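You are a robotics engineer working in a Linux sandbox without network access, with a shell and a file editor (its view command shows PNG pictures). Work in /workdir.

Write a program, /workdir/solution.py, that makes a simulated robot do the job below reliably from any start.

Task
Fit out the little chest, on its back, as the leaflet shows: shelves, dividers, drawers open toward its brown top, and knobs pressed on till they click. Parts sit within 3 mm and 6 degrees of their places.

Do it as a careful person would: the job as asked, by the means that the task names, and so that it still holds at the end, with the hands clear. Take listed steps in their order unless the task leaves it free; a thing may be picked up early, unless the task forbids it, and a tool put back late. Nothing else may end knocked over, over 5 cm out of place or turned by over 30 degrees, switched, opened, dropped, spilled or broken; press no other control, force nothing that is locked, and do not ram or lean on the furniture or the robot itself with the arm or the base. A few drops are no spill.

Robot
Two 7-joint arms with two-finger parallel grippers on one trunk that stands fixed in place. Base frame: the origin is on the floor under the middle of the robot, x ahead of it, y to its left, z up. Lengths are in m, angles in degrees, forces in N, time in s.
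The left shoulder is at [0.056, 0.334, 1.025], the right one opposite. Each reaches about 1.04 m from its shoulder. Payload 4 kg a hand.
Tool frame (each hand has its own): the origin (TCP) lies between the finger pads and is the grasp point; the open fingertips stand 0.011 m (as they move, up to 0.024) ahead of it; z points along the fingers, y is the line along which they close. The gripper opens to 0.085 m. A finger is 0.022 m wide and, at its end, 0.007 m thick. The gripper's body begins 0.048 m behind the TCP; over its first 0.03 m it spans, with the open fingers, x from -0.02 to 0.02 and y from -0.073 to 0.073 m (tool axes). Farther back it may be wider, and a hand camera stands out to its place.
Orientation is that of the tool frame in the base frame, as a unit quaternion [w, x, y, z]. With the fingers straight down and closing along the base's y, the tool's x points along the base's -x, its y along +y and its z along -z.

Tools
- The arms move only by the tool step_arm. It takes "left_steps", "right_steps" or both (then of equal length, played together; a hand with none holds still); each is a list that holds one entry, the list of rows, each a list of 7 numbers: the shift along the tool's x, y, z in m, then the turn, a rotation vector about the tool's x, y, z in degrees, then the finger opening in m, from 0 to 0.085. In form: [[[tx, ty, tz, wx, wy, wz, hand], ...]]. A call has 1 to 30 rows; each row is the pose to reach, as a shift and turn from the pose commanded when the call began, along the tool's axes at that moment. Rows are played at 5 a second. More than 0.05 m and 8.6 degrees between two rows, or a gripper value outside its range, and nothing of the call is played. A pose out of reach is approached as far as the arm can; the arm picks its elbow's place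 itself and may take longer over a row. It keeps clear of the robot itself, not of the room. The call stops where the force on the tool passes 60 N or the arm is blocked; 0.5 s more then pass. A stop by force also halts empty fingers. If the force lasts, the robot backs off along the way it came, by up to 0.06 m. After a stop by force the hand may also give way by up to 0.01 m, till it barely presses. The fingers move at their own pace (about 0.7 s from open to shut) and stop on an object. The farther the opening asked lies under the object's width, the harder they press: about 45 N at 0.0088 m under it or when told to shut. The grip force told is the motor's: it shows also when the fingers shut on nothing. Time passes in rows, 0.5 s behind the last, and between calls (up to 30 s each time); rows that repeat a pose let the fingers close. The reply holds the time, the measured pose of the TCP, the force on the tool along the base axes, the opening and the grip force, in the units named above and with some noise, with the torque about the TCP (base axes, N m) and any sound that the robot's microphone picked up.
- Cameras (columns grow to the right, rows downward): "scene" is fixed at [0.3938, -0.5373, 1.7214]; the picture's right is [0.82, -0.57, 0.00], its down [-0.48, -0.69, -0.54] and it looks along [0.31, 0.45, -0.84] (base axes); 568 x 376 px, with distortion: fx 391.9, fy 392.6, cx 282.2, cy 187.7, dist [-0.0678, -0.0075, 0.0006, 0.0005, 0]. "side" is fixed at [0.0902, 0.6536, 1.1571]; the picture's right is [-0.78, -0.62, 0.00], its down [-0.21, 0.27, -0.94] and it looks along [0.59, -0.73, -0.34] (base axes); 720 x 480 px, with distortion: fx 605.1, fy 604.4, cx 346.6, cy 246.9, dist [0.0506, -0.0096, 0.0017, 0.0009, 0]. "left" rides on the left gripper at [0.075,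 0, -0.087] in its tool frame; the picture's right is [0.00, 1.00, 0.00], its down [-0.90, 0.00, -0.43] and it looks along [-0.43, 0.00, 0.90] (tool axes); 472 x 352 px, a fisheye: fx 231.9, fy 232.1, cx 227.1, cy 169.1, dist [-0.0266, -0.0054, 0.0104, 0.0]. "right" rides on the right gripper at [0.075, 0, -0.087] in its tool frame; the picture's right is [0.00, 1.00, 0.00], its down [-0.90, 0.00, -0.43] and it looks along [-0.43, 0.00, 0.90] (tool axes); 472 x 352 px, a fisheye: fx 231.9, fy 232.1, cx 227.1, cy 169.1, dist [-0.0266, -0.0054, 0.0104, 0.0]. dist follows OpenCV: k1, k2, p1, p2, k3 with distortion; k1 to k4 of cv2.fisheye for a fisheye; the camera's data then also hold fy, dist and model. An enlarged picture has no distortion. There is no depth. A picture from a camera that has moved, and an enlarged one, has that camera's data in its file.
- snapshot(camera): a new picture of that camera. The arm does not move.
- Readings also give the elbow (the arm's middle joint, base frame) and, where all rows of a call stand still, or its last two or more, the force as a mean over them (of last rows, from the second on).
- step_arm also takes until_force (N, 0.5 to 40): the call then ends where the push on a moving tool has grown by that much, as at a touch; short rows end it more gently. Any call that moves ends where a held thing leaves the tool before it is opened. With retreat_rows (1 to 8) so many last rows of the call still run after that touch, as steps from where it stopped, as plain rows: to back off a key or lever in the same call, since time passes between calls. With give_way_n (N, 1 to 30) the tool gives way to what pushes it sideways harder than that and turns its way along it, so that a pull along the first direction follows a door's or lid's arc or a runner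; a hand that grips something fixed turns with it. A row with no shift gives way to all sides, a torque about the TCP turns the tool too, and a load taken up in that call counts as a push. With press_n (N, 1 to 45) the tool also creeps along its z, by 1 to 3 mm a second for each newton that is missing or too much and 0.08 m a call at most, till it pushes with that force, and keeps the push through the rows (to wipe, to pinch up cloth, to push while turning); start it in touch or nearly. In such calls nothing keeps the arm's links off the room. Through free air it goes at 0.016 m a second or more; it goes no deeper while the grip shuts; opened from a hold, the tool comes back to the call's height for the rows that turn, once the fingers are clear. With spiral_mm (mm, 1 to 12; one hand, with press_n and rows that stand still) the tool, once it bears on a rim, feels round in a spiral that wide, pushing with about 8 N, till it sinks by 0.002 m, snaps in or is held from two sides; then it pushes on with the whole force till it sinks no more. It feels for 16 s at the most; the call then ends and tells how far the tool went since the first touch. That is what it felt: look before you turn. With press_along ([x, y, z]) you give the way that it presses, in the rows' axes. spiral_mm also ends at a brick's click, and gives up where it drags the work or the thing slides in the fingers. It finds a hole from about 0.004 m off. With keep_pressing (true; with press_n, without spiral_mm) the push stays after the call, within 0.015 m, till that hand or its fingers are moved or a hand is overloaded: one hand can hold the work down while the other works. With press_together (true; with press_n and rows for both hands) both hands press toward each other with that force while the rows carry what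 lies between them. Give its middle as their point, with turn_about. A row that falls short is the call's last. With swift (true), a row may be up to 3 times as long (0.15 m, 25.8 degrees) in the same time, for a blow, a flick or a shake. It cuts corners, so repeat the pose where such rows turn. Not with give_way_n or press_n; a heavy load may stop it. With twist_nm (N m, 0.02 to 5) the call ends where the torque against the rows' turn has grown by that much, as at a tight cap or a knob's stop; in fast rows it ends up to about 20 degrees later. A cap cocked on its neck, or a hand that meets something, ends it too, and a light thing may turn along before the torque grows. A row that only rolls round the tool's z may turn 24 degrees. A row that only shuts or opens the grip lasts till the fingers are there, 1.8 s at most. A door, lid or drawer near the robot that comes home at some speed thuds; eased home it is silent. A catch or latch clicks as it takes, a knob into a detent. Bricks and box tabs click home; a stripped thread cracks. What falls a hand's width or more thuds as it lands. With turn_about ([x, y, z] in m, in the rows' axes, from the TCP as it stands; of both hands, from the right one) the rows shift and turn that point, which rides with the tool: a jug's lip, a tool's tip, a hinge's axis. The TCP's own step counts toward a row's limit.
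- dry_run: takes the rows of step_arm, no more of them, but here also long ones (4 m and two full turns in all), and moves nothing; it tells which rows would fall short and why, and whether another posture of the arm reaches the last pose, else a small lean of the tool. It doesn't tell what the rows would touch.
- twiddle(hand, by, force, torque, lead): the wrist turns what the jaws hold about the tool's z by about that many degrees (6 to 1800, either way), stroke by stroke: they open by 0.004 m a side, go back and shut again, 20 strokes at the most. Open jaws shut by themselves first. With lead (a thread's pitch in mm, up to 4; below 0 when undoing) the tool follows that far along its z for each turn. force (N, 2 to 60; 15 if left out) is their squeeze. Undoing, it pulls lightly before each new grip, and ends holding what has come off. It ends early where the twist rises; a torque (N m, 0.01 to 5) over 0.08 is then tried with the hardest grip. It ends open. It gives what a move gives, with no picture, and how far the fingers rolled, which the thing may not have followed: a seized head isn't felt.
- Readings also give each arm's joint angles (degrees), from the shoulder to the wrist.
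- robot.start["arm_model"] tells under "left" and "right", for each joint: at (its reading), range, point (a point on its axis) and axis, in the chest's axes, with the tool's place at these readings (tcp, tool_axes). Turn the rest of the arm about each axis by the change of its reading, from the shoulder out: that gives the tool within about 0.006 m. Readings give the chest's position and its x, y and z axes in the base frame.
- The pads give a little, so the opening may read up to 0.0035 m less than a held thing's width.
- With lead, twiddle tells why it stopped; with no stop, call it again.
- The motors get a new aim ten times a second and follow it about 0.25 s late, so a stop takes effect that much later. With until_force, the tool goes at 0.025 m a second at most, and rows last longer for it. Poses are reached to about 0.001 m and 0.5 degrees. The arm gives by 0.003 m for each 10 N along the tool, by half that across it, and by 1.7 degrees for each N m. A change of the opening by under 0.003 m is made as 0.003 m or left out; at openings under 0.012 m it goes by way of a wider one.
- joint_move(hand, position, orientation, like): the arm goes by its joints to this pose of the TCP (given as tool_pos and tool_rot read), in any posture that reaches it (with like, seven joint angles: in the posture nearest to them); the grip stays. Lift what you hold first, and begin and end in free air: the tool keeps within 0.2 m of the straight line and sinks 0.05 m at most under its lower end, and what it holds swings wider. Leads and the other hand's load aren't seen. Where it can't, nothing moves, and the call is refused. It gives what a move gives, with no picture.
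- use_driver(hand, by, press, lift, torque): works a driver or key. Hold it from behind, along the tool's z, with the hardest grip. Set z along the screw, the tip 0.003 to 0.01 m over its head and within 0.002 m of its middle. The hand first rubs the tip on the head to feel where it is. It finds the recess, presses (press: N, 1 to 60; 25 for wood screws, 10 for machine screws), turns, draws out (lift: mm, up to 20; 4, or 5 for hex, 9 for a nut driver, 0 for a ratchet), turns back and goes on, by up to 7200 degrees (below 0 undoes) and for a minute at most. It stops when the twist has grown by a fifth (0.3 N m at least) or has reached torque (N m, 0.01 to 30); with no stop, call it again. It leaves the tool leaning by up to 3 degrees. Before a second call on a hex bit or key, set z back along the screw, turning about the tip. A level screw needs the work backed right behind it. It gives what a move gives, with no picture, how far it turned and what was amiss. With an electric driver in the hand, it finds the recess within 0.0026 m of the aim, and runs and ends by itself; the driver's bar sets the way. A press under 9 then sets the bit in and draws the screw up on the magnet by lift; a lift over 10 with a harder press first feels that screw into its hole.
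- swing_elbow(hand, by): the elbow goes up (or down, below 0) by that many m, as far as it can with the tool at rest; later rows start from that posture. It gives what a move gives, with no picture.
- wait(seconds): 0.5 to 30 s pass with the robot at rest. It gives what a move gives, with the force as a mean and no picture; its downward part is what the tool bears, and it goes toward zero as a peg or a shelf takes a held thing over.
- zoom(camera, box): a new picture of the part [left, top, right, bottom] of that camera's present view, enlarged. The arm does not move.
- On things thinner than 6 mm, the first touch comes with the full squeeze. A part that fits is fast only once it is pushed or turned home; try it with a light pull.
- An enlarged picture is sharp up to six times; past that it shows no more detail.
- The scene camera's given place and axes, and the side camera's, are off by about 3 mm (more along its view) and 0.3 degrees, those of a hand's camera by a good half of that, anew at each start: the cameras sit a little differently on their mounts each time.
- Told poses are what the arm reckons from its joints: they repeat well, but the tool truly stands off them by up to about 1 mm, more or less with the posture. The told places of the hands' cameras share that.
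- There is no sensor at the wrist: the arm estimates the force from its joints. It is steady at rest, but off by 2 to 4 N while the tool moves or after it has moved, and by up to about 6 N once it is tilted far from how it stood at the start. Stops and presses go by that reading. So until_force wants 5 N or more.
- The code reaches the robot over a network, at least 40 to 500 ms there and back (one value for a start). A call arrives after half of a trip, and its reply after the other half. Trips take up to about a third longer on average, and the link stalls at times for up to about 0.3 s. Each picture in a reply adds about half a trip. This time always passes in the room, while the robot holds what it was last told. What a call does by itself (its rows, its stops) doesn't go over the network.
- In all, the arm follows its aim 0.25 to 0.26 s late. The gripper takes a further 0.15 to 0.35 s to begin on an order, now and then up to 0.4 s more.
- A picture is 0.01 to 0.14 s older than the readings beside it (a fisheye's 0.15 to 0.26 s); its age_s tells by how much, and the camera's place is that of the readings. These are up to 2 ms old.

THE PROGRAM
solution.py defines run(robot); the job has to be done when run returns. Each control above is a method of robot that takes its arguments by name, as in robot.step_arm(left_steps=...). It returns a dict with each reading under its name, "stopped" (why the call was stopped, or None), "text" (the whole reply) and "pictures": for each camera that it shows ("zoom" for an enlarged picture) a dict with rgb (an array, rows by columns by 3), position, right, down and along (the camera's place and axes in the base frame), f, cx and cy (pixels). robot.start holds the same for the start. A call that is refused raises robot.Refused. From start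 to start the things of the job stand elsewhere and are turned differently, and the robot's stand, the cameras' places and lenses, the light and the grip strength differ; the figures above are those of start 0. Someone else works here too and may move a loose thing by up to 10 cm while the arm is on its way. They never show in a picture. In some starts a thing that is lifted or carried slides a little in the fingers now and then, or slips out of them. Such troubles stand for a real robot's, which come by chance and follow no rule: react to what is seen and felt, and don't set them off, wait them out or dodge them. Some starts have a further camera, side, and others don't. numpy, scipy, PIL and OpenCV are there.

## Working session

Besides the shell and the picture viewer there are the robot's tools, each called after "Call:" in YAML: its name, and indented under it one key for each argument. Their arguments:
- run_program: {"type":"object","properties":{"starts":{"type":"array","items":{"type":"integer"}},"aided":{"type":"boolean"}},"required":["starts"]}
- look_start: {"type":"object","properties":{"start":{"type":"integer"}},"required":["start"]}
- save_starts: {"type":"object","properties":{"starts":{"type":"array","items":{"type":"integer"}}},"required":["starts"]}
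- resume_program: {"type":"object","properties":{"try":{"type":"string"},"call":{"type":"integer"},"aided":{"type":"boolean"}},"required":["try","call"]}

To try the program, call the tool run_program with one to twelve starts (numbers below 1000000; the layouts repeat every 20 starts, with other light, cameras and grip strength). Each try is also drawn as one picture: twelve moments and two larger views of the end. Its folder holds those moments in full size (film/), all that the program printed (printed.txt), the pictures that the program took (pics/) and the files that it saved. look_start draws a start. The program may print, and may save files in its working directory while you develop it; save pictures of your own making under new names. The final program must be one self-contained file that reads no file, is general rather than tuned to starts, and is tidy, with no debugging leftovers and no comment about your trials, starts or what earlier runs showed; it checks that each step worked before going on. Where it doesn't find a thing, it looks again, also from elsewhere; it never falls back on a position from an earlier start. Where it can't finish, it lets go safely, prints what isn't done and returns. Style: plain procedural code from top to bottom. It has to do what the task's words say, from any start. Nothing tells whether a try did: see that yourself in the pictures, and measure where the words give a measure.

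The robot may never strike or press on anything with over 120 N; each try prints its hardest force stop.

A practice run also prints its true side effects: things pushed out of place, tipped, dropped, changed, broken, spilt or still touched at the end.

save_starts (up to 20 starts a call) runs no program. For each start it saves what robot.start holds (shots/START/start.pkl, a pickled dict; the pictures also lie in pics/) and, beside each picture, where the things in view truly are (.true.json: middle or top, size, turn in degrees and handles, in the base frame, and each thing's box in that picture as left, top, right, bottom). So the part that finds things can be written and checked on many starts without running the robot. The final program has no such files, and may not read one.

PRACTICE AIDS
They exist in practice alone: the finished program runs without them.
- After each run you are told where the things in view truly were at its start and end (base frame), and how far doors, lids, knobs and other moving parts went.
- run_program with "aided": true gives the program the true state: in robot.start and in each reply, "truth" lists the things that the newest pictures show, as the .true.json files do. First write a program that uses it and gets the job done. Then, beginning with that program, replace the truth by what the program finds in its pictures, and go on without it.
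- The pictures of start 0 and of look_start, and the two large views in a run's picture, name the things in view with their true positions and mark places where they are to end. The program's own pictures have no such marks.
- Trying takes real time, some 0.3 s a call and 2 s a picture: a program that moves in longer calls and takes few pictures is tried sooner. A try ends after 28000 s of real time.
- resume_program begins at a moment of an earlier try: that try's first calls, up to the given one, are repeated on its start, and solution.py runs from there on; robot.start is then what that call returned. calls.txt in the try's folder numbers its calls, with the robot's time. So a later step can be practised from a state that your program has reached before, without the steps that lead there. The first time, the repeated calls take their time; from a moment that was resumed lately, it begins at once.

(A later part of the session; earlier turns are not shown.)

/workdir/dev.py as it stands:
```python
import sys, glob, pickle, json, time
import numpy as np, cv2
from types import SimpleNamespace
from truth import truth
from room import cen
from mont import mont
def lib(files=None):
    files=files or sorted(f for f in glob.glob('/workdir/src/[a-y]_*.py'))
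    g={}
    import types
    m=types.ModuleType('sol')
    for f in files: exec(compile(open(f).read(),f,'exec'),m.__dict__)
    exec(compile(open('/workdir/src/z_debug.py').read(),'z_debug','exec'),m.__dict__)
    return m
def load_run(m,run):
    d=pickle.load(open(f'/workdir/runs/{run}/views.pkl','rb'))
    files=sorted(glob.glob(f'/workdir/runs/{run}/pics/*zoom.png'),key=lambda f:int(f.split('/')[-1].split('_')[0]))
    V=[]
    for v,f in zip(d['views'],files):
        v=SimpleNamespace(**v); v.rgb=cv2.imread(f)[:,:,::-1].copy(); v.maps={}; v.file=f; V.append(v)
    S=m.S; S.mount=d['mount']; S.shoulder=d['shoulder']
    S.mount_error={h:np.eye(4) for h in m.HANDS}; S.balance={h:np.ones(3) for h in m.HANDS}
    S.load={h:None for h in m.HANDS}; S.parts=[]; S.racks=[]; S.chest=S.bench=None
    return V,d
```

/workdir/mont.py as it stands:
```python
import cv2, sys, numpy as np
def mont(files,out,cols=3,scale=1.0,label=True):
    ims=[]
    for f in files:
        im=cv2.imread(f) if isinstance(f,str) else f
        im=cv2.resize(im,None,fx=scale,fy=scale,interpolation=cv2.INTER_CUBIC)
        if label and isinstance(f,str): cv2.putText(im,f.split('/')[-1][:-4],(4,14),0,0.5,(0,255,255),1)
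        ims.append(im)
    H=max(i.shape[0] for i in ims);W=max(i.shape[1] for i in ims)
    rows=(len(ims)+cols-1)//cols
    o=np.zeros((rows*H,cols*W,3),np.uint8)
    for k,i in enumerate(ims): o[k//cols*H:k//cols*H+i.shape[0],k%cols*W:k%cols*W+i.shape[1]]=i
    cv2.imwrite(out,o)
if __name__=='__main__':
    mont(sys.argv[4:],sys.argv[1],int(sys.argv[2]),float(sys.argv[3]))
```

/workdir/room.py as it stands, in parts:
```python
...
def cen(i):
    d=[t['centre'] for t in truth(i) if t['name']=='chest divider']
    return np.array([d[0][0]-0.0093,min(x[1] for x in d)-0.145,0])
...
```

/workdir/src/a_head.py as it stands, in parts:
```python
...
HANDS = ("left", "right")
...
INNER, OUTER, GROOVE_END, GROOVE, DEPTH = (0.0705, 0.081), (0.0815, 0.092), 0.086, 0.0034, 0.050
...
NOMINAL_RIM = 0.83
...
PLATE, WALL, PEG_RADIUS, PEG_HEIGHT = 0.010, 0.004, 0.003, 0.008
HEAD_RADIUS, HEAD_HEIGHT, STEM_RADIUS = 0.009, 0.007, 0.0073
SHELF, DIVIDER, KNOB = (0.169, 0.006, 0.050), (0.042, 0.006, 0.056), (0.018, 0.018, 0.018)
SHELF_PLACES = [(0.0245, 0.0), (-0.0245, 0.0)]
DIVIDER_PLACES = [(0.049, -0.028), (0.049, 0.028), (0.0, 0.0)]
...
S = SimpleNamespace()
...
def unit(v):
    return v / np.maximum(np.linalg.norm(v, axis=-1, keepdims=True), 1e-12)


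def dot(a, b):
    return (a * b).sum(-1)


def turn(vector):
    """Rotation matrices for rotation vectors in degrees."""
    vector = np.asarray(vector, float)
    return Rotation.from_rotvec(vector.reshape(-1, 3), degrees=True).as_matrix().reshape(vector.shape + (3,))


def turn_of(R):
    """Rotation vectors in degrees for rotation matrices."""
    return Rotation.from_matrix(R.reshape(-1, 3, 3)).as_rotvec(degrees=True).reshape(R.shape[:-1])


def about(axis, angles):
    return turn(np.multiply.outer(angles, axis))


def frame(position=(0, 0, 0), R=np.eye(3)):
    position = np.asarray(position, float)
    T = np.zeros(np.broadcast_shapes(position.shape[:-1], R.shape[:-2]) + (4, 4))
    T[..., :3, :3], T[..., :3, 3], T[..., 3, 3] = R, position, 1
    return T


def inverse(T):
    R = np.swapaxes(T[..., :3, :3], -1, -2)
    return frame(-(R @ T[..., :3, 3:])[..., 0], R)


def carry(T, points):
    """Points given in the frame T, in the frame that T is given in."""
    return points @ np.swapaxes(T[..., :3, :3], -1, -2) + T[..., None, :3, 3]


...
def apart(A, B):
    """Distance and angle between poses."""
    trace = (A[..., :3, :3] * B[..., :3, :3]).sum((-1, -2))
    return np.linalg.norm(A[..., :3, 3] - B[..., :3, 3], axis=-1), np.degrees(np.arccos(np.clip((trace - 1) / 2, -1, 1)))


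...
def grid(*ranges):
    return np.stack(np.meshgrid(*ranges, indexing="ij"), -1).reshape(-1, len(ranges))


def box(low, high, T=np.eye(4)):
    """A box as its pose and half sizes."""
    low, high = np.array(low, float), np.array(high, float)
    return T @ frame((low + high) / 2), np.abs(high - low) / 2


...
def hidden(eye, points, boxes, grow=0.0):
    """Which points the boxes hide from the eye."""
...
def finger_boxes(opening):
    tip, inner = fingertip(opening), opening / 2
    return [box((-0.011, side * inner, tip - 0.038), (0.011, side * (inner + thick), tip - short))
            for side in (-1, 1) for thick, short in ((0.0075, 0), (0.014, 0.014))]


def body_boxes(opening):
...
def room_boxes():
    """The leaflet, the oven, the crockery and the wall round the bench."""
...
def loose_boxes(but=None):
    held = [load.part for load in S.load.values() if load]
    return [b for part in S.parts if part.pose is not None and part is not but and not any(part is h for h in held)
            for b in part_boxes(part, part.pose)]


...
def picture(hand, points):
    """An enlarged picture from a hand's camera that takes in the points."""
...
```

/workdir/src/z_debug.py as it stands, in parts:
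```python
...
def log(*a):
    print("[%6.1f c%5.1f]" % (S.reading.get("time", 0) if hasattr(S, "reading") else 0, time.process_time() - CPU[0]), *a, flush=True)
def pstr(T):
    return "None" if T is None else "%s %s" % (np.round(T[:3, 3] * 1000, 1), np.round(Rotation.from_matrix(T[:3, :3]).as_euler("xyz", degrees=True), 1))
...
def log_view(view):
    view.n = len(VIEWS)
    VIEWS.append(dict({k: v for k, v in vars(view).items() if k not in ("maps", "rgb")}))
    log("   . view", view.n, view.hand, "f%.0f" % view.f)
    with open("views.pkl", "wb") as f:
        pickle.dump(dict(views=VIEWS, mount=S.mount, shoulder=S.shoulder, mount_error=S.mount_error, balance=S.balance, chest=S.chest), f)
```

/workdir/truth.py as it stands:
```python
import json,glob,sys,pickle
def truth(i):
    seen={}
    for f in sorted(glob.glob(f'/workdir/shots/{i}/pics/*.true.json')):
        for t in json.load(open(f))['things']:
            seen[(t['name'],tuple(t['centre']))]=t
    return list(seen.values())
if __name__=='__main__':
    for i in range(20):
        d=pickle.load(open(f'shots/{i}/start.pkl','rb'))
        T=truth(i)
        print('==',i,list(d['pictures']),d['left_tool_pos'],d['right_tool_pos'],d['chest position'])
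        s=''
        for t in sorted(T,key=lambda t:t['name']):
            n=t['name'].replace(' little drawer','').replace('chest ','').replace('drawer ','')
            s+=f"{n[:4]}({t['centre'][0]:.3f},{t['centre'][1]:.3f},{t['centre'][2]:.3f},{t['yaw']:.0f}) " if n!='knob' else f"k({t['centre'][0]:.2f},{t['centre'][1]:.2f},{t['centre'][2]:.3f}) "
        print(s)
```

```bash
cd /workdir && sed -i '/S.balance = /d' src/a_head.py && sed -i 's/, balance=S.balance//' src/z_debug.py && cat > src/b_vision.py <<'EOF'


# ---------------------------------------------------------------- how things look

# Middle hue, spread of hue, least and most saturation.
HUES = {"red": (2, 11, 0.3, 1), "yellow": (50, 12, 0.62, 1), "green": (122, 22, 0.32, 1), "blue": (222, 18, 0.17, 1),
        "purple": (274, 22, 0.17, 1), "pink": (333, 17, 0.14, 1), "wood": (33, 17, 0.26, 0.68)}
BEVEL = 0.0005


def line(start, end, first, second, radius=BEVEL, crease=True):
    """Samples of an edge between faces with the normals given: point, direction, normals, rounding, whether it is a crease."""
    start, end = np.array(start, float), np.array(end, float)
    length = np.linalg.norm(end - start)
    share = np.linspace(0.0012 / length, 1 - 0.0012 / length, max(int(length / 0.0022), 2))[:, None]
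    return [np.r_[point, (end - start) / length, first, second, radius, crease] for point in start + share * (end - start)]


def box_edges(half):
    edges = []
    for k in range(3):
        along, a, b = np.roll(np.eye(3), -k, 0)
        for first, second in ((a, b), (a, -b), (-a, b), (-a, -b)):
            edges += line((first + second - along) * half, (first + second + along) * half, first, second)
    return edges


def drum_edges(radius, low, high, ends):
    """The outline of an upright cylinder, with the rims of the ends named."""
    edges = []
    for R in about(Z, np.arange(0, 360, 90)):
        corner = R @ (X + Y) * radius
        edges += line(corner + low * Z, corner + high * Z, R @ X, R @ Y, radius, False)
    for R in about(Z, np.linspace(0, 360, int(4000 * radius), endpoint=False)):
        edges += [np.r_[R @ X * radius + (high if end > 0 else low) * Z, R @ Y, R @ X, end * Z, BEVEL, True] for end in ends]
    return edges


def box_faces(low, high, colour, spacing=0.007, weight=1.0):
    """Samples of a box's faces: point, normal and area, with the colour's name."""
    low, high = np.array(low, float), np.array(high, float)
    counts = np.ceil((high - low) / spacing).astype(int)
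    middles = [a + (b - a) * (np.arange(n) + 0.5) / n for a, b, n in zip(low, high, counts)]
    faces = []
    for k in range(3):
        for side, level in ((-1, low[k]), (1, high[k])):
            points = grid(*[[level] if i == k else middles[i] for i in range(3)])
            area = np.prod(np.delete(high - low, k)) / len(points) * weight
            faces += [(np.r_[point, side * np.eye(3)[k], area], colour) for point in points]
    return faces


def shape(edges, faces, boxes):
    """A thing's looks, with the samples shuffled so that any part of them is spread all over it."""
    order = np.random.default_rng(0).permutation
    edges, faces = order(np.array(edges)), [faces[i] for i in order(len(faces))]
    patches = np.array([face for face, _ in faces])
    names, colours = np.unique([colour for _, colour in faces], return_inverse=True)
    return SimpleNamespace(edge=edges[:, :3], along=edges[:, 3:6], first=edges[:, 6:9], second=edges[:, 9:12],
                           radius=edges[:, 12:13], crease=edges[:, 13] > 0, face=patches[:, :3], normal=patches[:, 3:6],
                           area=patches[:, 6] / patches[:, 6].sum(), names=names, colour=colours, boxes=boxes)


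def chest_shape():
    edges, faces = [], []
    rows = [-INNER[0]] + [x + side * GROOVE for x, _ in sorted(SHELF_PLACES) for side in (-1, 1)] + [INNER[0]]
    edges += line((-OUTER[0], -OUTER[1], 0), (-OUTER[0], OUTER[1], 0), Z, -X)
    for side in (-1, 1):
        edges += line((side * INNER[0], -INNER[1], 0), (side * INNER[0], INNER[1], 0), Z, -side * X)
        edges += line((-OUTER[0], side * OUTER[1], 0), (OUTER[0], side * OUTER[1], 0), Z, side * Y)
        for k, (a, b) in enumerate(zip(rows, rows[1:])):
            y = side * (GROOVE_END if k % 2 else INNER[1])
            edges += line((a, y, 0), (b, y, 0), Z, -side * Y)
        for k, x in enumerate(rows[1:-1]):
            edges += line((x, side * INNER[1], 0), (x, side * GROOVE_END, 0), Z, -X if k % 2 else X)
        for x, y in DIVIDER_PLACES:
            edges += line((x - 0.021, y + side * GROOVE, -DEPTH), (x + 0.021, y + side * GROOVE, -DEPTH), Z, -side * Y)
        faces += box_faces((side * 0.076 - 0.004, -0.09, -0.01), (side * 0.076 + 0.004, 0.09, 0), "white", 0.01)
        faces += box_faces((-0.07, side * 0.0865 - 0.004, -0.01), (0.07, side * 0.0865 + 0.004, 0), "white", 0.01)
    faces += box_faces((0.083, -0.095, -0.01), (0.087, 0.095, 0.002), "wood", 0.01, 4)
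    return shape(edges, [face for face in faces if face[0][5] > 0], [])


def board_shape(half):
    return shape(box_edges(half), box_faces(-half, half, "wood", 0.009), [(np.eye(4), half)])


def drawer_shape(half, colour):
    w, d, h = half
    joint = h - PLATE
    edges = box_edges(half) + drum_edges(PEG_RADIUS, h, h + PEG_HEIGHT - 0.001, [])
    for side in (-1, 1):
        edges += line((-w, side * d, joint), (w, side * d, joint), side * Y, side * Y, 0)
        edges += line((side * w, -d, joint), (side * w, d, joint), side * X, side * X, 0)
        edges += line((side * (w - WALL), d, WALL - h), (side * (w - WALL), d, joint), Y, Y, 0)
    edges += line((WALL - w, d, WALL - h), (w - WALL, d, WALL - h), Y, Y, 0)
    faces = [face for face in box_faces((-w, -d, joint), half, colour, 0.006, 2.5) if face[0][5] >= 0]
    faces += [face for face in box_faces(-half, (w, d, joint), "wood", 0.01) if face[0][5] <= 0]
    return shape(edges, faces, [(np.eye(4), half)])


def knob_shape():
    top = KNOB[2] / 2
    neck = top - HEAD_HEIGHT
    edges = drum_edges(HEAD_RADIUS, neck, top - DOME, (-1, 1)) + drum_edges(STEM_RADIUS, -top, neck, (-1,))
    boxes = [box((-0.96 * radius, -0.26 * radius, low), (0.96 * radius, 0.26 * radius, high), frame(R=R))
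             for radius, low, high in ((HEAD_RADIUS, neck, top - DOME), (STEM_RADIUS, -top, neck))
             for R in about(Z, np.arange(0, 180, 30))]
    return shape(edges, box_faces((-0.0055, -0.0055, -0.008), (0.0055, 0.0055, 0.007), "white", 0.004), boxes)


# ---------------------------------------------------------------- reading pictures

def camera(view):
    return view.told @ S.mount_error[view.hand]


def hand_boxes(view):
    return [(view.tool @ T, half) for T, half in finger_boxes(view.opening) + body_boxes(view.opening)]


def unhidden(view):
    """1 for the pixels that the hand and the room's things leave free, 0 for the others."""
    if "free" not in view.maps:
        rows, columns = view.rgb.shape[:2]
        pixels = grid(np.arange(2, rows, 4), np.arange(2, columns, 4))[:, ::-1]
        T = camera(view)
        rays = np.c_[(pixels - view.centre) / view.f, np.ones(len(pixels))] @ T[:3, :3].T
        ends = T[:3, 3] + rays * ((T[2, 3] - NOMINAL_RIM) / np.maximum(-rays[:, 2], 0.05))[:, None]
        covered = hidden(T[:3, 3], T[:3, 3] + 0.2 * rays, hand_boxes(view), 0.001)
        if S.bench is not None:
            covered |= hidden(T[:3, 3], ends, room_boxes())
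        view.maps["free"] = cv2.resize(np.float32(~covered).reshape(-1, len(range(2, columns, 4))), (columns, rows))
    return view.maps["free"]


def paint(view, colour):
    """1 for the pixels of a colour, -1 for others, 0 where glare or the hand hides it."""
    if colour not in view.maps:
        rgb = cv2.GaussianBlur(np.float32(view.rgb) / 255, (0, 0), 0.8)
        hue, saturation, value = cv2.split(cv2.cvtColor(rgb, cv2.COLOR_RGB2HSV))
        greenish = (rgb[..., 1] - (rgb[..., 0] + rgb[..., 2]) / 2) / (value + 0.01)
        white = (saturation < 0.21) & (greenish < 0.05) & (value > 0.3)
        if colour == "white":
            found = np.where(white, 1, -1)
        else:
            middle, spread, least, most = HUES[colour]
            match = (np.abs((hue - middle + 180) % 360 - 180) < spread) & (saturation > least) & (saturation <= most)
            found = np.where(match & (value > 0.06), 1, np.where(white & (colour != "wood"), 0, -1))
        view.maps[colour] = np.float32(found) * unhidden(view)
    return view.maps[colour]


def shades(view):
    """The picture on a scale on which like contrasts give like differences."""
    if "shades" not in view.maps:
        view.maps["shades"] = np.log(cv2.GaussianBlur(np.float32(view.rgb), (0, 0), 0.7) + 40)
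    return view.maps["shades"]


def ridges(view, blur):
    """The edges of the picture as vectors of twice their angle, spread over so many pixels."""
    level = int(np.clip(np.round(2 * np.log2(max(blur, 1))), 0, 8))
    if level not in view.maps:
        across, down = (cv2.Sobel(shades(view), -1, k, 1 - k, scale=0.125) for k in (1, 0))
        xx, yy, xy = (across * across).mean(2), (down * down).mean(2), (across * down).mean(2)
        power = xx + yy
        scale = unhidden(view) / (cv2.dilate(power, np.ones((3, 3))) + 0.02 ** 2)
        sigma = 2 ** (level / 2)
        spread = cv2.GaussianBlur(np.dstack([(xx - yy) * scale, 2 * xy * scale]), (0, 0), sigma)
        view.maps[level] = np.tanh(spread * (0.5 + sigma))
    return view.maps[level]


def pixel_index(view, local):
    """Rows and columns of points given in the camera's frame, and whether they lie in the picture."""
    pixels = np.rint(local[..., :2] / np.maximum(local[..., 2:], 0.01) * view.f + view.centre).astype(int)
    inside = np.clip(pixels, 0, np.array(view.rgb.shape[1::-1]) - 1)
    return inside[..., 1], inside[..., 0], (inside == pixels).all(-1)


def likeness(looks, poses, views, blur, most=300):
    """How well a thing at each of the poses agrees with the pictures' colours and edges."""
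    total = np.zeros(len(poses))
    creases = np.flatnonzero(looks.crease)[:most]
    edge, along, first, second = (a[creases] for a in (looks.edge, looks.along, looks.first, looks.second))
    face, normal, area, colour = (a[:most] for a in (looks.face, looks.normal, looks.area, looks.colour))
    for view in views:
        paints = np.array([paint(view, name) for name in looks.names])
        distance = np.linalg.norm(poses[:, :3, 3].mean(0) - camera(view)[:3, 3])
        directions = ridges(view, blur * view.f / distance)
        for start in range(0, len(poses), 2000):
            T = inverse(camera(view)) @ poses[start:start + 2000]
            eye = inverse(T)[:, :3, 3]
            local, way = carry(T, edge), along @ np.swapaxes(T[:, :3, :3], 1, 2)
            du, dv = (way[..., k] - local[..., k] / np.maximum(local[..., 2], 0.01) * way[..., 2] for k in (0, 1))
            row, column, inside = pixel_index(view, local)
            seen = inside & ((eye @ first.T > dot(edge, first)) | (eye @ second.T > dot(edge, second)))
            found, length = directions[row, column], np.hypot(du, dv) + 1e-6
            sharp = (found[..., 0] * (dv * dv - du * du) - found[..., 1] * 2 * du * dv) / length ** 2
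            row, column, inside = pixel_index(view, carry(T, face))
            facing = np.maximum(eye @ normal.T - dot(face, normal), 0) / np.linalg.norm(eye, axis=1)[:, None]
            total[start:start + 2000] += (2 * (seen * np.minimum(length, 1) * (sharp - 0.1)).mean(1)
                                          + 2 * (inside * facing * paints[colour, row, column]) @ area / area.sum())
    return total / len(views)


def edges_seen(looks, pose, view, reach, blockers):
    """For each visible sample of a thing's edges: its place, the way across it, how far off the picture has it, and a weight."""
    T = camera(view)
    eye = carry(inverse(pose), T[None, :3, 3])[0]
    sight = unit(eye - looks.edge + looks.radius * (looks.first + looks.second))
    a, b = dot(sight, looks.first)[:, None], dot(sight, looks.second)[:, None]
    bulge = np.where(a * b < 0, unit(np.abs(b) * looks.first + np.abs(a) * looks.second), unit(looks.first + looks.second))
    own = looks.edge + looks.radius * (bulge - looks.first - looks.second)
    seen = (np.maximum(a, b)[:, 0] > 0.04) & (looks.crease | (a * b < 0)[:, 0])
    seen &= ~hidden(eye, own + 0.0006 * bulge + 0.001 * sight, looks.boxes)
    points, along = carry(pose, own[seen]), looks.along[seen] @ pose[:3, :3].T
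    local = carry(inverse(T), points)
    pixels = local[:, :2] / np.maximum(local[:, 2:], 0.01) * view.f + view.centre
    across = np.cross(along, unit(points - T[:3, 3]))
    seen = ((pixels > 3) & (pixels < np.array(view.rgb.shape[1::-1]) - 4)).all(1) & (np.linalg.norm(across, axis=1) > 0.25)
    seen &= ~hidden(T[:3, 3], points, hand_boxes(view) + blockers, 0.0005)
    points, pixels, depth, across = points[seen], pixels[seen], local[seen, 2], unit(across[seen])
    if not len(points):
        return SimpleNamespace(points=points, across=across, offset=depth, weight=depth, pixel=depth, pixels=pixels)
    slope = (across @ T[:3, :3])[:, :2]
    pixel = depth / view.f * np.linalg.norm(slope, axis=1)
    normal = unit(slope)
    span = max(reach / np.median(pixel), 1.5)
    steps = np.arange(-np.ceil(span) - 1, np.ceil(span) + 1.1, 0.5)
    profile = 0
    for aside in (-2, -1, 0, 1, 2):
        probe = np.float32((pixels + aside * normal[:, ::-1] * (1, -1))[:, None] + steps[:, None] * normal[:, None])
        profile = profile + cv2.remap(shades(view), probe[..., 0], probe[..., 1], cv2.INTER_CUBIC, borderMode=cv2.BORDER_REPLICATE) / 5
    rise = np.sqrt(((profile[:, 2:] - profile[:, :-2]) ** 2).mean(2))
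    before, here, after = rise[:, :-2], rise[:, 1:-1], rise[:, 2:]
    offsets = steps[2:-2] + 0.25 * (before - after) / np.minimum(before - 2 * here + after, -1e-9)
    merit = (here >= before) & (here > after) & (here > 0.009)
    merit = merit * here / (here + 0.05) * np.exp(-0.7 * np.minimum(offsets / span, 9) ** 2)
    best = np.arange(len(points)), merit.argmax(1)
    return SimpleNamespace(points=points, across=across, offset=np.where(merit[best] > 0, offsets[best] * pixel, 1.0), pixel=pixel,
                           weight=here[best] ** 2 / (here[best] ** 2 + 0.018 ** 2) * (merit[best] > 0), pixels=pixels)


def levers(found, T):
    """How a small shift and turn along the axes of the frame T move the edges across themselves."""
    across = found.across @ T[:3, :3]
    return np.c_[across, np.radians(np.cross(carry(inverse(T), found.points), across))]


def nudge(step):
    return frame(step[..., :3], turn(step[..., 3:]))


def difference(A, B):
    """The shift and turn from A to B along the axes of A."""
    T = inverse(A) @ B
    return np.concatenate([T[..., :3, 3], turn_of(T[..., :3, :3])], -1)


def solve(lever, found, prior, spread, reach):
    """The step that puts the edges where the pictures have them; stray edges count little."""
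    offset, weight, pixel = (np.concatenate([getattr(f, name) for f in found]) for name in ("offset", "weight", "pixel"))
    noise = np.hypot(0.0003, 0.8 * pixel)
    step = np.zeros(len(spread))
    for width in (reach, reach / 2, reach / 3, reach / 4):
        trust = weight / noise ** 2 / (1 + ((offset - lever @ step) / np.maximum(width, 0.5 * noise)) ** 2) ** 2
        step = np.linalg.solve((lever.T * trust) @ lever + np.diag(spread ** -2.0), (lever.T * trust) @ offset + prior / spread ** 2)
    return step


def support(found):
    """The share of the edges in sight that the pictures bear out."""
    offset, weight, pixel = (np.concatenate([getattr(f, name) for f in found]) for name in ("offset", "weight", "pixel"))
    return (weight * np.exp(-(offset / np.hypot(0.0005, pixel)) ** 2)).sum() / (len(offset) + 5)


def fit(looks, pose, views, spread, blockers=(), expected=None, reaches=(0.002, 0.0012, 0.0008, 0.0006)):
    """A thing's pose from its edges, held near the expected one by the spread, and the edges' support."""
    expected = pose if expected is None else expected
    for reach in reaches:
        found = [edges_seen(looks, pose, view, reach, list(blockers)) for view in views]
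        lever = np.concatenate([levers(f, pose) for f in found])
        pose = pose @ nudge(solve(lever, found, difference(pose, expected), np.array(spread), reach))
    return pose, support([edges_seen(looks, pose, view, reaches[-1], list(blockers)) for view in views])


def home_in(looks, pose, views, spread, rounds=(0.003, 0.002, 0.0013, 0.001)):
    """The likeliest pose near a given one, by ever closer samples."""
    random = np.random.default_rng(1)
    middle, width = np.zeros(6), np.array(spread, float)
    for blur in rounds:
        steps = np.r_[[middle], middle + random.normal(size=(160, 6)) * width]
        merit = likeness(looks, pose @ nudge(steps), views, blur, 160) - 0.004 * ((steps / spread) ** 2).sum(1)
        best = steps[np.argsort(-merit)[:10]]
        middle, width = best[:5].mean(0), 0.6 * best.std(0) + 0.25 * width
    return pose @ nudge(middle)


def distinct(poses, merit, count, distance=0.008, angle=25):
    """The best few of the poses that differ from each other."""
    kept = []
    poses = poses[np.argsort(-merit)]
    while len(poses) and len(kept) < count:
        kept.append(poses[0])
        far, turned_by = apart(poses, poses[0])
        poses = poses[(far > distance) | (turned_by > angle)]
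    return kept


def sift(looks, poses, views, count, blur=0.003):
    """The few likeliest of very many poses."""
    for most, kept in ((30, 4000), (100, 600)):
        if len(poses) > kept:
            poses = poses[np.argsort(-likeness(looks, poses, views, blur, most))[:kept]]
    return distinct(poses, likeness(looks, poses, views, blur), count) if len(poses) else []


def coloured(points, views, colour):
    """Which of the points have the colour in most of the pictures that show them."""
    votes = np.zeros(len(points))
    for view in views:
        row, column, inside = pixel_index(view, carry(inverse(camera(view)), points))
        seen = paint(view, colour)[row, column] * inside
        votes += np.where(seen > 0, seen, 0.6 * seen)
    return votes > 0.1
EOF
sed -i 's/^HEAD_RADIUS, HEAD_HEIGHT, STEM_RADIUS = .*/HEAD_RADIUS, HEAD_HEIGHT, DOME, STEM_RADIUS = 0.009, 0.009, 0.002, 0.0073/' src/a_head.py
cat >> dev.py <<'EOF'
def draw(m,v,items,scale=2,blockers=[]):
    im=cv2.resize(v.rgb[:,:,::-1],None,fx=scale,fy=scale,interpolation=cv2.INTER_CUBIC)
    for looks,pose in items:
        f=m.edges_seen(looks,pose,v,0.0006,blockers)
        for p,o,w,px in zip(f.pixels,f.offset,f.weight,f.pixel):
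            good=w*np.exp(-(o/np.hypot(.0005,px))**2)>0.4
            c=((p+.5)*scale-.5)*16
            cv2.circle(im,(int(c[0]),int(c[1])),14,(255,255,0) if good else (0,0,255),-1,cv2.LINE_AA,4)
    return im
EOF
cat > /tmp/t.py <<'EOF'
import sys; sys.path.insert(0,'/workdir')
from dev import *
m=lib(); S=m.S
looks=m.chest_shape(); ims=[]
for s in (17,16,11,12):
    V,d=load_run(m,f'006_start{s}')
    for vs in ([V[1]],[V[0]],[V[2]]):
        t=time.time()
        P=m.grid(np.arange(0.42,0.86,0.006),np.arange(-0.32,0.32,0.006),[m.NOMINAL_RIM])
        ring=m.grid((-.045,0,.045),(-.045,0,.045),[0])
        P=P[np.mean([m.coloured(P+r,vs,'white') for r in ring],0)>0.6]
        poses=m.frame(P[:,None],m.about(m.Z,np.arange(0,360,5))).reshape(-1,4,4)
        c=m.sift(looks,poses,vs,5,0.004)
        out=[]
        for p in c:
            p=m.home_in(looks,p,vs,(.004,.004,.003,.2,.2,2.5))
            p,sup=m.fit(looks,p,vs,(.004,.004,.004,.5,.5,2.5))
            out.append((sup,m.likeness(looks,p[None],vs,.001)[0],p))
        out.sort(key=lambda o:-o[0]-o[1])
        print(s,len(poses),'%.1fs'%(time.time()-t),cen(s)[:2],[(round(a,2),round(b,2)) for a,b,_ in out],m.pstr(out[0][2]))
        if s in(17,11): ims.append(draw(m,vs[0],[(looks,out[0][2])],1.2))
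mont(ims,'v/a.png',3)
EOF
python3 /tmp/t.py
```

```text
17 39888 0.5s [ 0.6307 -0.1   ] [(np.float64(0.88), np.float64(2.83)), (np.float64(0.88), np.float64(2.83)), (np.float64(0.78), np.float64(1.74)), (np.float64(0.78), np.float64(1.74)), (np.float64(0.78), np.float64(1.74))] [630.7 -99.9 829.3] [-0.1  0.1  0.1]
17 58104 0.5s [ 0.6307 -0.1   ] [(np.float64(0.78), np.float64(2.45)), (np.float64(0.78), np.float64(2.45)), (np.float64(0.68), np.float64(1.87)), (np.float64(0.44), np.float64(1.89)), (np.float64(0.44), np.float64(1.25))] [632.7 -99.1 826.2] [ 0.1  0.1 -0. ]
17 27720 0.4s [ 0.6307 -0.1   ] [(np.float64(0.86), np.float64(3.06)), (np.float64(0.86), np.float64(3.06)), (np.float64(0.86), np.float64(3.06)), (np.float64(0.75), np.float64(2.54)), (np.float64(0.36), np.float64(1.23))] [ 630.  -101.2  829.2] [-0.2  0.2 -0. ]
16 73296 0.6s [ 0.5807 -0.1   ] [(np.float64(0.77), np.float64(2.97)), (np.float64(0.77), np.float64(2.97)), (np.float64(0.68), np.float64(2.57)), (np.float64(0.69), np.float64(2.57)), (np.float64(0.69), np.float64(2.57))] [ 578.2 -100.2  830.7] [-0.5  0.2 -0.3]
16 53496 0.5s [ 0.5807 -0.1   ] [(np.float64(0.86), np.float64(2.32)), (np.float64(0.86), np.float64(2.32)), (np.float64(0.74), np.float64(1.93)), (np.float64(0.37), np.float64(1.33)), (np.float64(0.39), np.float64(1.23))] [578.8 -99.7 827.5] [ 0.  -0.   0.3]
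16 33048 0.5s [ 0.5807 -0.1   ] [(np.float64(0.75), np.float64(3.17)), (np.float64(0.75), np.float64(3.17)), (np.float64(0.75), np.float64(3.17)), (np.float64(0.66), np.float64(2.62)), (np.float64(0.66), np.float64(2.62))] [ 578.7 -101.3  830.6] [-0.2  0.3 -0.3]
11 33480 0.4s [0.6807 0.05  ] [(np.float64(0.6), np.float64(2.56)), (np.float64(0.6), np.float64(2.56)), (np.float64(0.6), np.float64(2.56)), (np.float64(0.51), np.float64(1.22)), (np.float64(0.51), np.float64(1.21))] [677.7  47.2 830.5] [ 0.3  0.1 -0.4]
11 216 0.2s [0.6807 0.05  ] [(np.float64(0.17), np.float64(-0.15)), (np.float64(0.15), np.float64(-0.24)), (np.float64(0.18), np.float64(-0.27)), (np.float64(0.14), np.float64(-0.34)), (np.float64(0.14), np.float64(-0.36))] [701.2  20.3 831. ] [  0.1  -0.1 157.1]
11 29520 0.5s [0.6807 0.05  ] [(np.float64(0.59), np.float64(2.82)), (np.float64(0.52), np.float64(2.31)), (np.float64(0.52), np.float64(2.31)), (np.float64(0.34), np.float64(1.69)), (np.float64(0.32), np.float64(1.47))] [678.1  50.  831.6] [ 0.4  0.2 -0.4]
12 33408 0.4s [0.6307 0.    ] [(np.float64(0.91), np.float64(2.88)), (np.float64(0.91), np.float64(2.88)), (np.float64(0.8), np.float64(1.59)), (np.float64(0.57), np.float64(1.6)), (np.float64(0.57), np.float64(1.5))] [630.4   1.2 829.4] [0.  0.1 0. ]
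12 9936 0.3s [0.6307 0.    ] [(np.float64(0.77), np.float64(1.48)), (np.float64(0.77), np.float64(1.48)), (np.float64(0.66), np.float64(1.22)), (np.float64(0.66), np.float64(1.22)), (np.float64(0.44), np.float64(0.65))] [628.4  -4.8 826.9] [-0.3  0.1  0.2]
12 25704 0.5s [0.6307 0.    ] [(np.float64(0.89), np.float64(3.01)), (np.float64(0.88), np.float64(3.01)), (np.float64(0.78), np.float64(2.5)), (np.float64(0.78), np.float64(2.5)), (np.float64(0.41), np.float64(1.47))] [629.9   0.9 828.9] [-0.   0.2  0. ]
```

View /workdir/v/a.png

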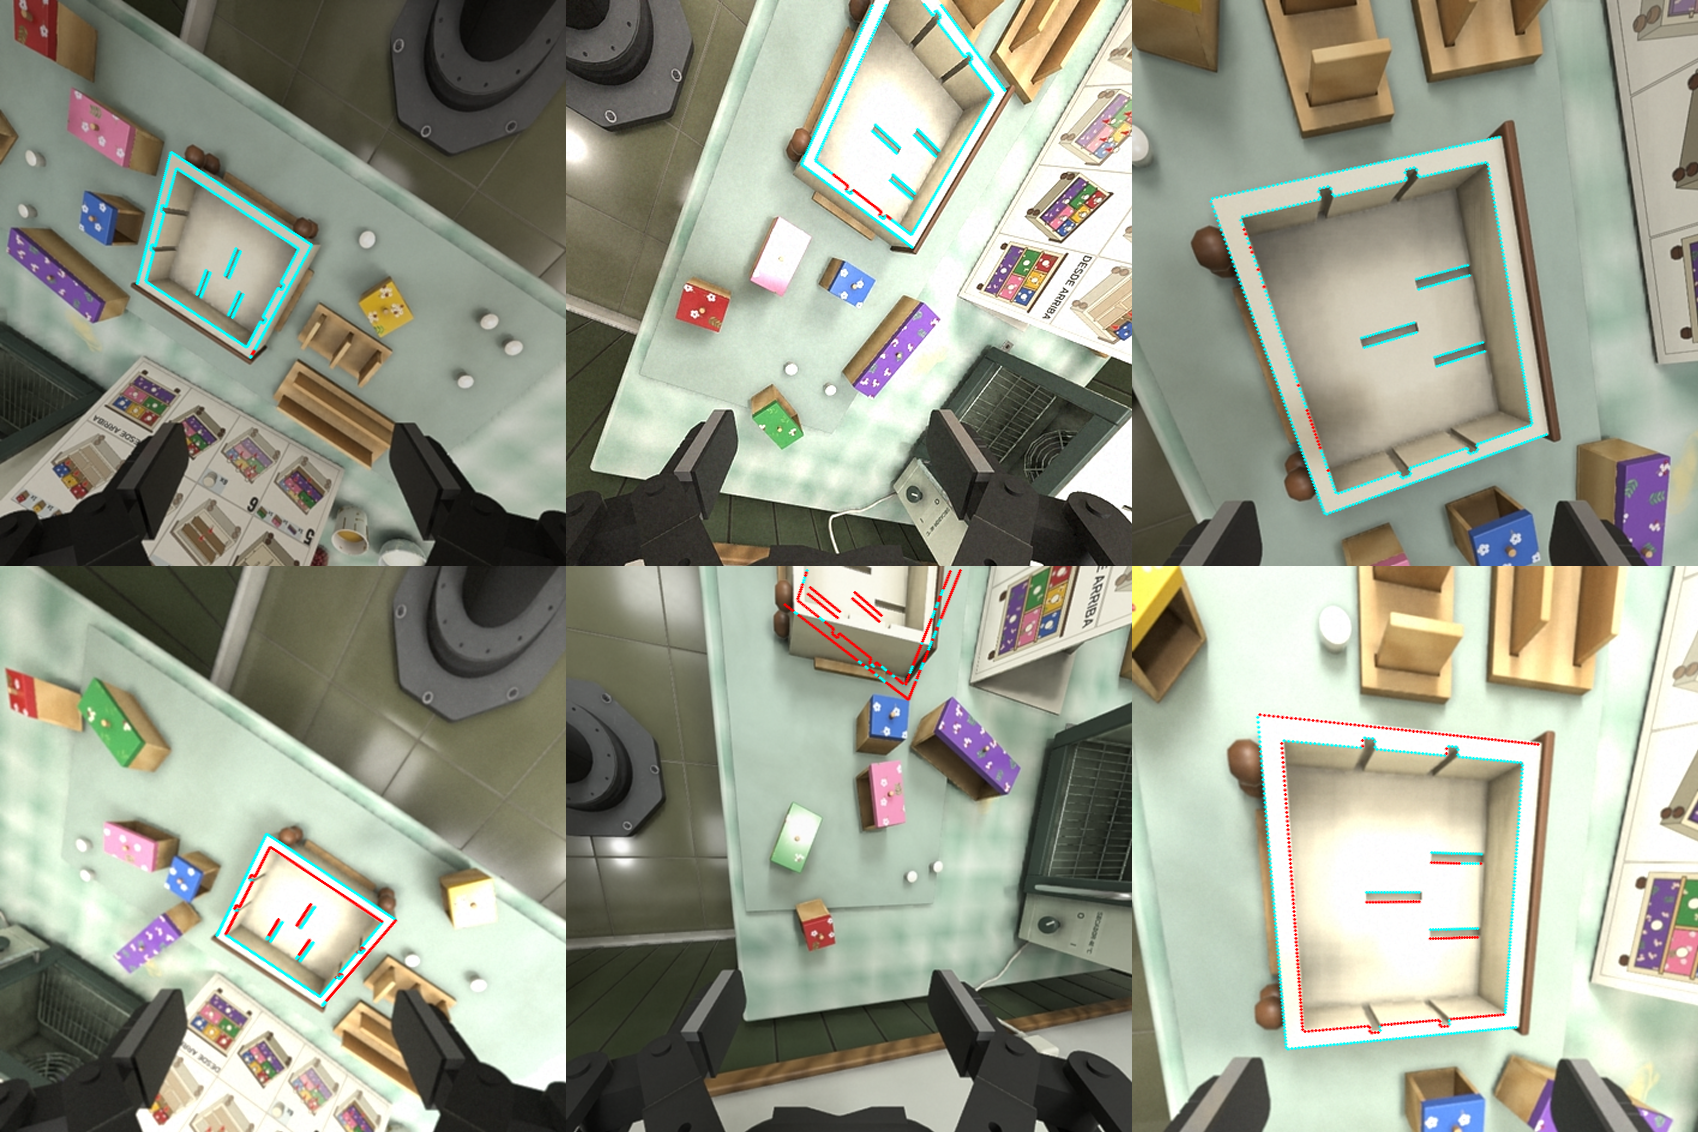

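```bash
cd /workdir && python3 - <<'EOF'
s=open('src/b_vision.py').read()
s=s.replace('''    """The picture on a scale on which like contrasts give like differences."""
    if "shades" not in view.maps:
        view.maps["shades"] = np.log(cv2.GaussianBlur(np.float32(view.rgb), (0, 0), 0.7) + 40)
''','''    """The picture without its finest grain."""
    if "shades" not in view.maps:
        view.maps["shades"] = cv2.GaussianBlur(np.float32(view.rgb), (0, 0), 0.7)
''')
s=s.replace('cv2.Sobel(shades(view), -1','cv2.Sobel(np.log(shades(view) + 40), -1')
s=s.replace('''    rise = np.sqrt(((profile[:, 2:] - profile[:, :-2]) ** 2).mean(2))
    before, here, after = rise[:, :-2], rise[:, 1:-1], rise[:, 2:]
    offsets = steps[2:-2] + 0.25 * (before - after) / np.minimum(before - 2 * here + after, -1e-9)
    merit = (here >= before) & (here > after) & (here > 0.009)
    merit = merit * here / (here + 0.05) * np.exp(-0.7 * np.minimum(offsets / span, 9) ** 2)
    best = np.arange(len(points)), merit.argmax(1)
    return SimpleNamespace(points=points, across=across, offset=np.where(merit[best] > 0, offsets[best] * pixel, 1.0), pixel=pixel,
                           weight=here[best] ** 2 / (here[best] ** 2 + 0.018 ** 2) * (merit[best] > 0), pixels=pixels)
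''','''    rise = np.sqrt(((profile[:, 2:] - profile[:, :-2]) ** 2).mean(2))
    before, here, after = rise[:, :-2], rise[:, 1:-1], rise[:, 2:]
    offsets = steps[2:-2] + 0.25 * np.clip((before - after) / np.minimum(before - 2 * here + after, -1e-9), -1, 1)
    contrast = here / (profile[:, 2:-2].mean(2) + 40)
    contrast *= (here >= before) & (here > after) & (contrast > 0.009)
    rows, best = np.arange(len(points)), (contrast / (contrast + 0.05) * np.exp(-0.7 * (offsets / span) ** 2)).argmax(1)
    burnt = np.clip((profile - 235) / 18, 0, 1).mean(2)
    bloom = burnt[rows, np.maximum(best - 3, 0)] - burnt[rows, np.minimum(best + 7, len(steps) - 1)]
    contrast = contrast[rows, best]
    return SimpleNamespace(points=points, across=across, offset=offsets[rows, best] * pixel, pixel=pixel, bloom=bloom * pixel,
                           weight=contrast ** 2 / (contrast ** 2 + 0.018 ** 2), pixels=pixels)
''')
s=s.replace('weight=depth, pixel=depth, pixels=pixels','weight=depth, pixel=depth, bloom=depth, pixels=pixels')
s=s.replace('''    offset, weight, pixel = (np.concatenate([getattr(f, name) for f in found]) for name in ("offset", "weight", "pixel"))
    noise = np.hypot(0.0003, 0.8 * pixel)
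    step = np.zeros(len(spread))
''','''    offset, weight, pixel, bloom = gathered(found, "offset", "weight", "pixel", "bloom")
    lever, prior, spread = np.c_[lever, bloom], np.r_[prior, 0.3], np.r_[spread, 0.3]
    noise = np.hypot(0.0003, 0.8 * pixel)
    step = np.zeros(len(spread))
''')
s=s.replace('''prior / spread ** 2)
    return step
''','''prior / spread ** 2)
    log_solve(step, offset - lever @ step, weight, pixel)  #DBG
    return step[:-1]
''')
s=s.replace('''    offset, weight, pixel = (np.concatenate([getattr(f, name) for f in found]) for name in ("offset", "weight", "pixel"))
    return (weight * np.exp(-(offset /''','''    offset, weight, pixel, bloom = gathered(found, "offset", "weight", "pixel", "bloom")
    return (weight * np.exp(-((offset - 0.4 * bloom) /''')
s=s.replace('''def solve(''','''def gathered(found, *names):
    return [np.concatenate([getattr(f, name) for f in found]) for name in names]


def solve(''')
s+='''

def calibrate(views):
    """Fit the chest and the way the cameras sit on their mounts to pictures of the chest."""
    spread = np.array([0.01] * 3 + [0.1, 0.1, 2] + ([0.0015] * 3 + [0.2] * 3) * len(HANDS))
    for reach in (0.003, 0.002, 0.0012, 0.0008, 0.0006):
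        found = [edges_seen(S.chest_looks, S.chest, view, reach, loose_boxes()) for view in views]
        lever = [np.hstack([levers(f, S.chest)] + [-levers(f, camera(view)) * (view.hand == hand) for hand in HANDS])
                 for f, view in zip(found, views)]
        prior = [difference(S.chest, level(S.chest))] + [difference(S.mount_error[hand], np.eye(4)) for hand in HANDS]
        steps = solve(np.concatenate(lever), found, np.concatenate(prior), spread, reach).reshape(-1, 6)
        S.chest = S.chest @ nudge(steps[0])
        S.mount_error = {hand: S.mount_error[hand] @ nudge(step) for hand, step in zip(HANDS, steps[1:])}
    return min(support([f]) for f in found)


def level(T):
    """The pose with the tilt taken out."""
    return frame(T[:3, 3], about(Z, np.degrees(np.arctan2(T[1, 0], T[0, 0]))))
'''
open('src/b_vision.py','w').write(s)
open('src/z_debug.py','a').write('''LAST = {}
def log_solve(step, res, weight, pixel):
    LAST.update(step=step, res=res, weight=weight, pixel=pixel)
''')
EOF
cat >> dev.py <<'EOF'
def calib(m,V,s,idx=(2,4,6,8)):
    S=m.S; S.chest_looks=m.chest_shape(); S.chest=m.frame(cen(s)+[0,0,.8305])
    sup=m.calibrate([V[i] for i in idx]); S.bench=m.level(S.chest); return sup
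EOF
cat > /tmp/t.py <<'EOF'
import sys; sys.path.insert(0,'/workdir')
from dev import *
m=lib(); S=m.S
for bev in (0,0.0005,0.001):
  m.line.__defaults__=(bev,True)
  print('bevel',bev)
  for s in (17,16,11,12):
    V,d=load_run(m,f'006_start{s}')
    sup=calib(m,V,s); L=m.LAST; g=L['weight']>.5
    print(s,'sup %.2f'%sup,'res %.3f mm'%(np.median(abs(L['res'][g]))*1000),'bloom %.2f'%L['step'][-1],m.pstr(S.chest),'|',m.pstr(S.mount_error['left']),m.pstr(S.mount_error['right']))
    if bev==0.0005:
      for i in (1,2,4,6,8):
        p,sup=m.fit(S.chest_looks,S.chest,[V[i]],(.001,.001,.001,.1,.1,.2)); print('     ',i,'%.2f'%sup,np.round(m.difference(S.chest,p)*[1e3,1e3,1e3,1,1,1],2),'%.3f'%(np.median(abs(m.LAST['res']))*1000))
EOF
python3 /tmp/t.py
```

```text
bevel 0
17 sup 0.53 res 0.107 mm bloom 0.23 [ 628.7 -100.6  837.3] [ 0.  0. -0.] | [ 0.9  2.8 -8. ] [ 0.2 -0.   0.1] [ -1.6   2.7 -11.1] [-0.   0.1 -0. ]
16 sup 0.65 res 0.115 mm bloom 0.29 [580.8 -99.9 830. ] [-0.  0. -0.] | [-0.2 -0.8 -0.4] [-0.  -0.3 -0.2] [-0.   0.7 -1.6] [-0.2  0.1  0.3]
11 sup 0.54 res 0.125 mm bloom 0.41 [679.8  50.3 825. ] [ 0.1 -0.  -0.3] | [0.  0.1 6. ] [ 0.1 -0.1 -0.2] [ 0.6 -2.7  5.8] [-0.   0.3  0.2]
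12 sup 0.54 res 0.113 mm bloom 0.25 [632.4  -0.5 830.1] [ 0.  -0.1  0.1] | [ 2.5  1.2 -0.6] [ 0.1  0.1 -0.1] [-0.3 -1.  -1.5] [0.2 0.1 0.1]
bevel 0.0005
17 sup 0.52 res 0.123 mm bloom 0.41 [ 628.8 -100.5  836.1] [-0.  0. -0.] | [ 0.6  2.5 -6.8] [ 0.2 -0.   0.1] [-1.6  2.4 -9.9] [ 0.   0.1 -0. ]
      1 0.93 [-0.71  1.36 -0.55 -0.01  0.02 -0.01] 0.213
      2 0.92 [ 0.13 -0.12 -0.03  0.01  0.02 -0.  ] 0.154
      4 0.93 [ 0.28 -0.01  0.34 -0.01  0.01  0.01] 0.163
      6 0.96 [-0.09  1.79 -0.03  0.02  0.06  0.01] 0.044
      8 0.96 [-0.11  0.09 -0.24 -0.04  0.04  0.01] 0.038
16 sup 0.63 res 0.235 mm bloom 0.35 [ 580.6 -100.   825.5] [ 0. -0. -0.] | [ 0.3 -2.5  4.2] [-0.1 -0.3 -0.3] [ 0.  -0.   2.9] [-0.1  0.1  0.3]
      1 0.48 [-0.06  2.37  0.66  0.    0.   -0.04] 0.815
      2 0.84 [-1.73 -0.26 -0.51 -0.01  0.03 -0.06] 0.232
      4 0.89 [ 0.04 -0.36  0.1   0.    0.01  0.01] 0.200
      6 0.94 [-0.    0.14 -0.02 -0.04  0.02 -0.02] 0.145
      8 0.93 [0.1  0.2  0.19 0.01 0.01 0.  ] 0.165
11 sup 0.55 res 0.143 mm bloom 0.58 [679.8  50.3 825.3] [ 0.1 -0.  -0.3] | [0.1 0.2 5.8] [ 0.1 -0.1 -0.2] [ 0.9 -3.1  5.6] [-0.1  0.2  0.2]
      1 0.82 [ 1.58 -2.67  0.33 -0.03  0.01 -0.07] 0.126
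      2 0.77 [-0.04 -0.63  0.58  0.08  0.01  0.06] 0.105
      4 0.93 [ 0.06 -0.06  0.03 -0.   -0.03  0.02] 0.052
      6 0.96 [-0.08  0.01 -0.19  0.07  0.09  0.01] 0.075
      8 0.66 [ 0.87  0.37  1.07  0.02 -0.   -0.09] 0.109
12 sup 0.53 res 0.165 mm bloom 0.61 [632.4  -0.4 830.1] [-0.  -0.   0.1] | [ 2.5  0.9 -0.6] [ 0.   0.1 -0.1] [ 0.  -1.  -1.2] [0.2 0.1 0.1]
      1 0.28 [ 0.44 -0.03  1.44 -0.01 -0.03 -0.  ] 1.615
      2 0.95 [-0.05  0.    0.19  0.02  0.    0.  ] 0.092
      4 0.60 [ 1.38  0.07 -0.54 -0.01  0.02  0.03] 0.224
      6 0.90 [ 0.02 -0.15  0.07  0.    0.   -0.02] 0.218
      8 0.90 [-2.99 -0.   -0.49  0.01  0.02 -0.  ] 0.193
bevel 0.001
17 sup 0.50 res 0.143 mm bloom 0.59 [ 628.9 -100.3  833.9] [ 0.  0. -0.] | [ 0.4  1.8 -5.1] [ 0.2 -0.1  0.1] [-1.5  1.9 -7.7] [ 0.1  0.1 -0. ]
16 sup 0.62 res 0.253 mm bloom 0.39 [ 580.5 -100.1  824.2] [ 0. -0.  0.] | [-0.2 -3.2  5.4] [-0.1 -0.2 -0.3] [ 0.2 -0.5  4.2] [-0.1  0.1  0.2]
11 sup 0.55 res 0.162 mm bloom 0.74 [679.8  50.4 825.7] [ 0.  -0.  -0.3] | [0.1 0.3 5.4] [ 0.1 -0.1 -0.2] [ 1.3 -3.1  5.4] [-0.2  0.1  0.2]
12 sup 0.47 res 0.251 mm bloom 0.83 [632.1  -0.4 830.3] [-0.  -0.   0.1] | [ 1.8  0.7 -0.6] [-0.   0.2 -0.1] [ 0.5 -1.2 -1.4] [0.2 0.  0.1]
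```

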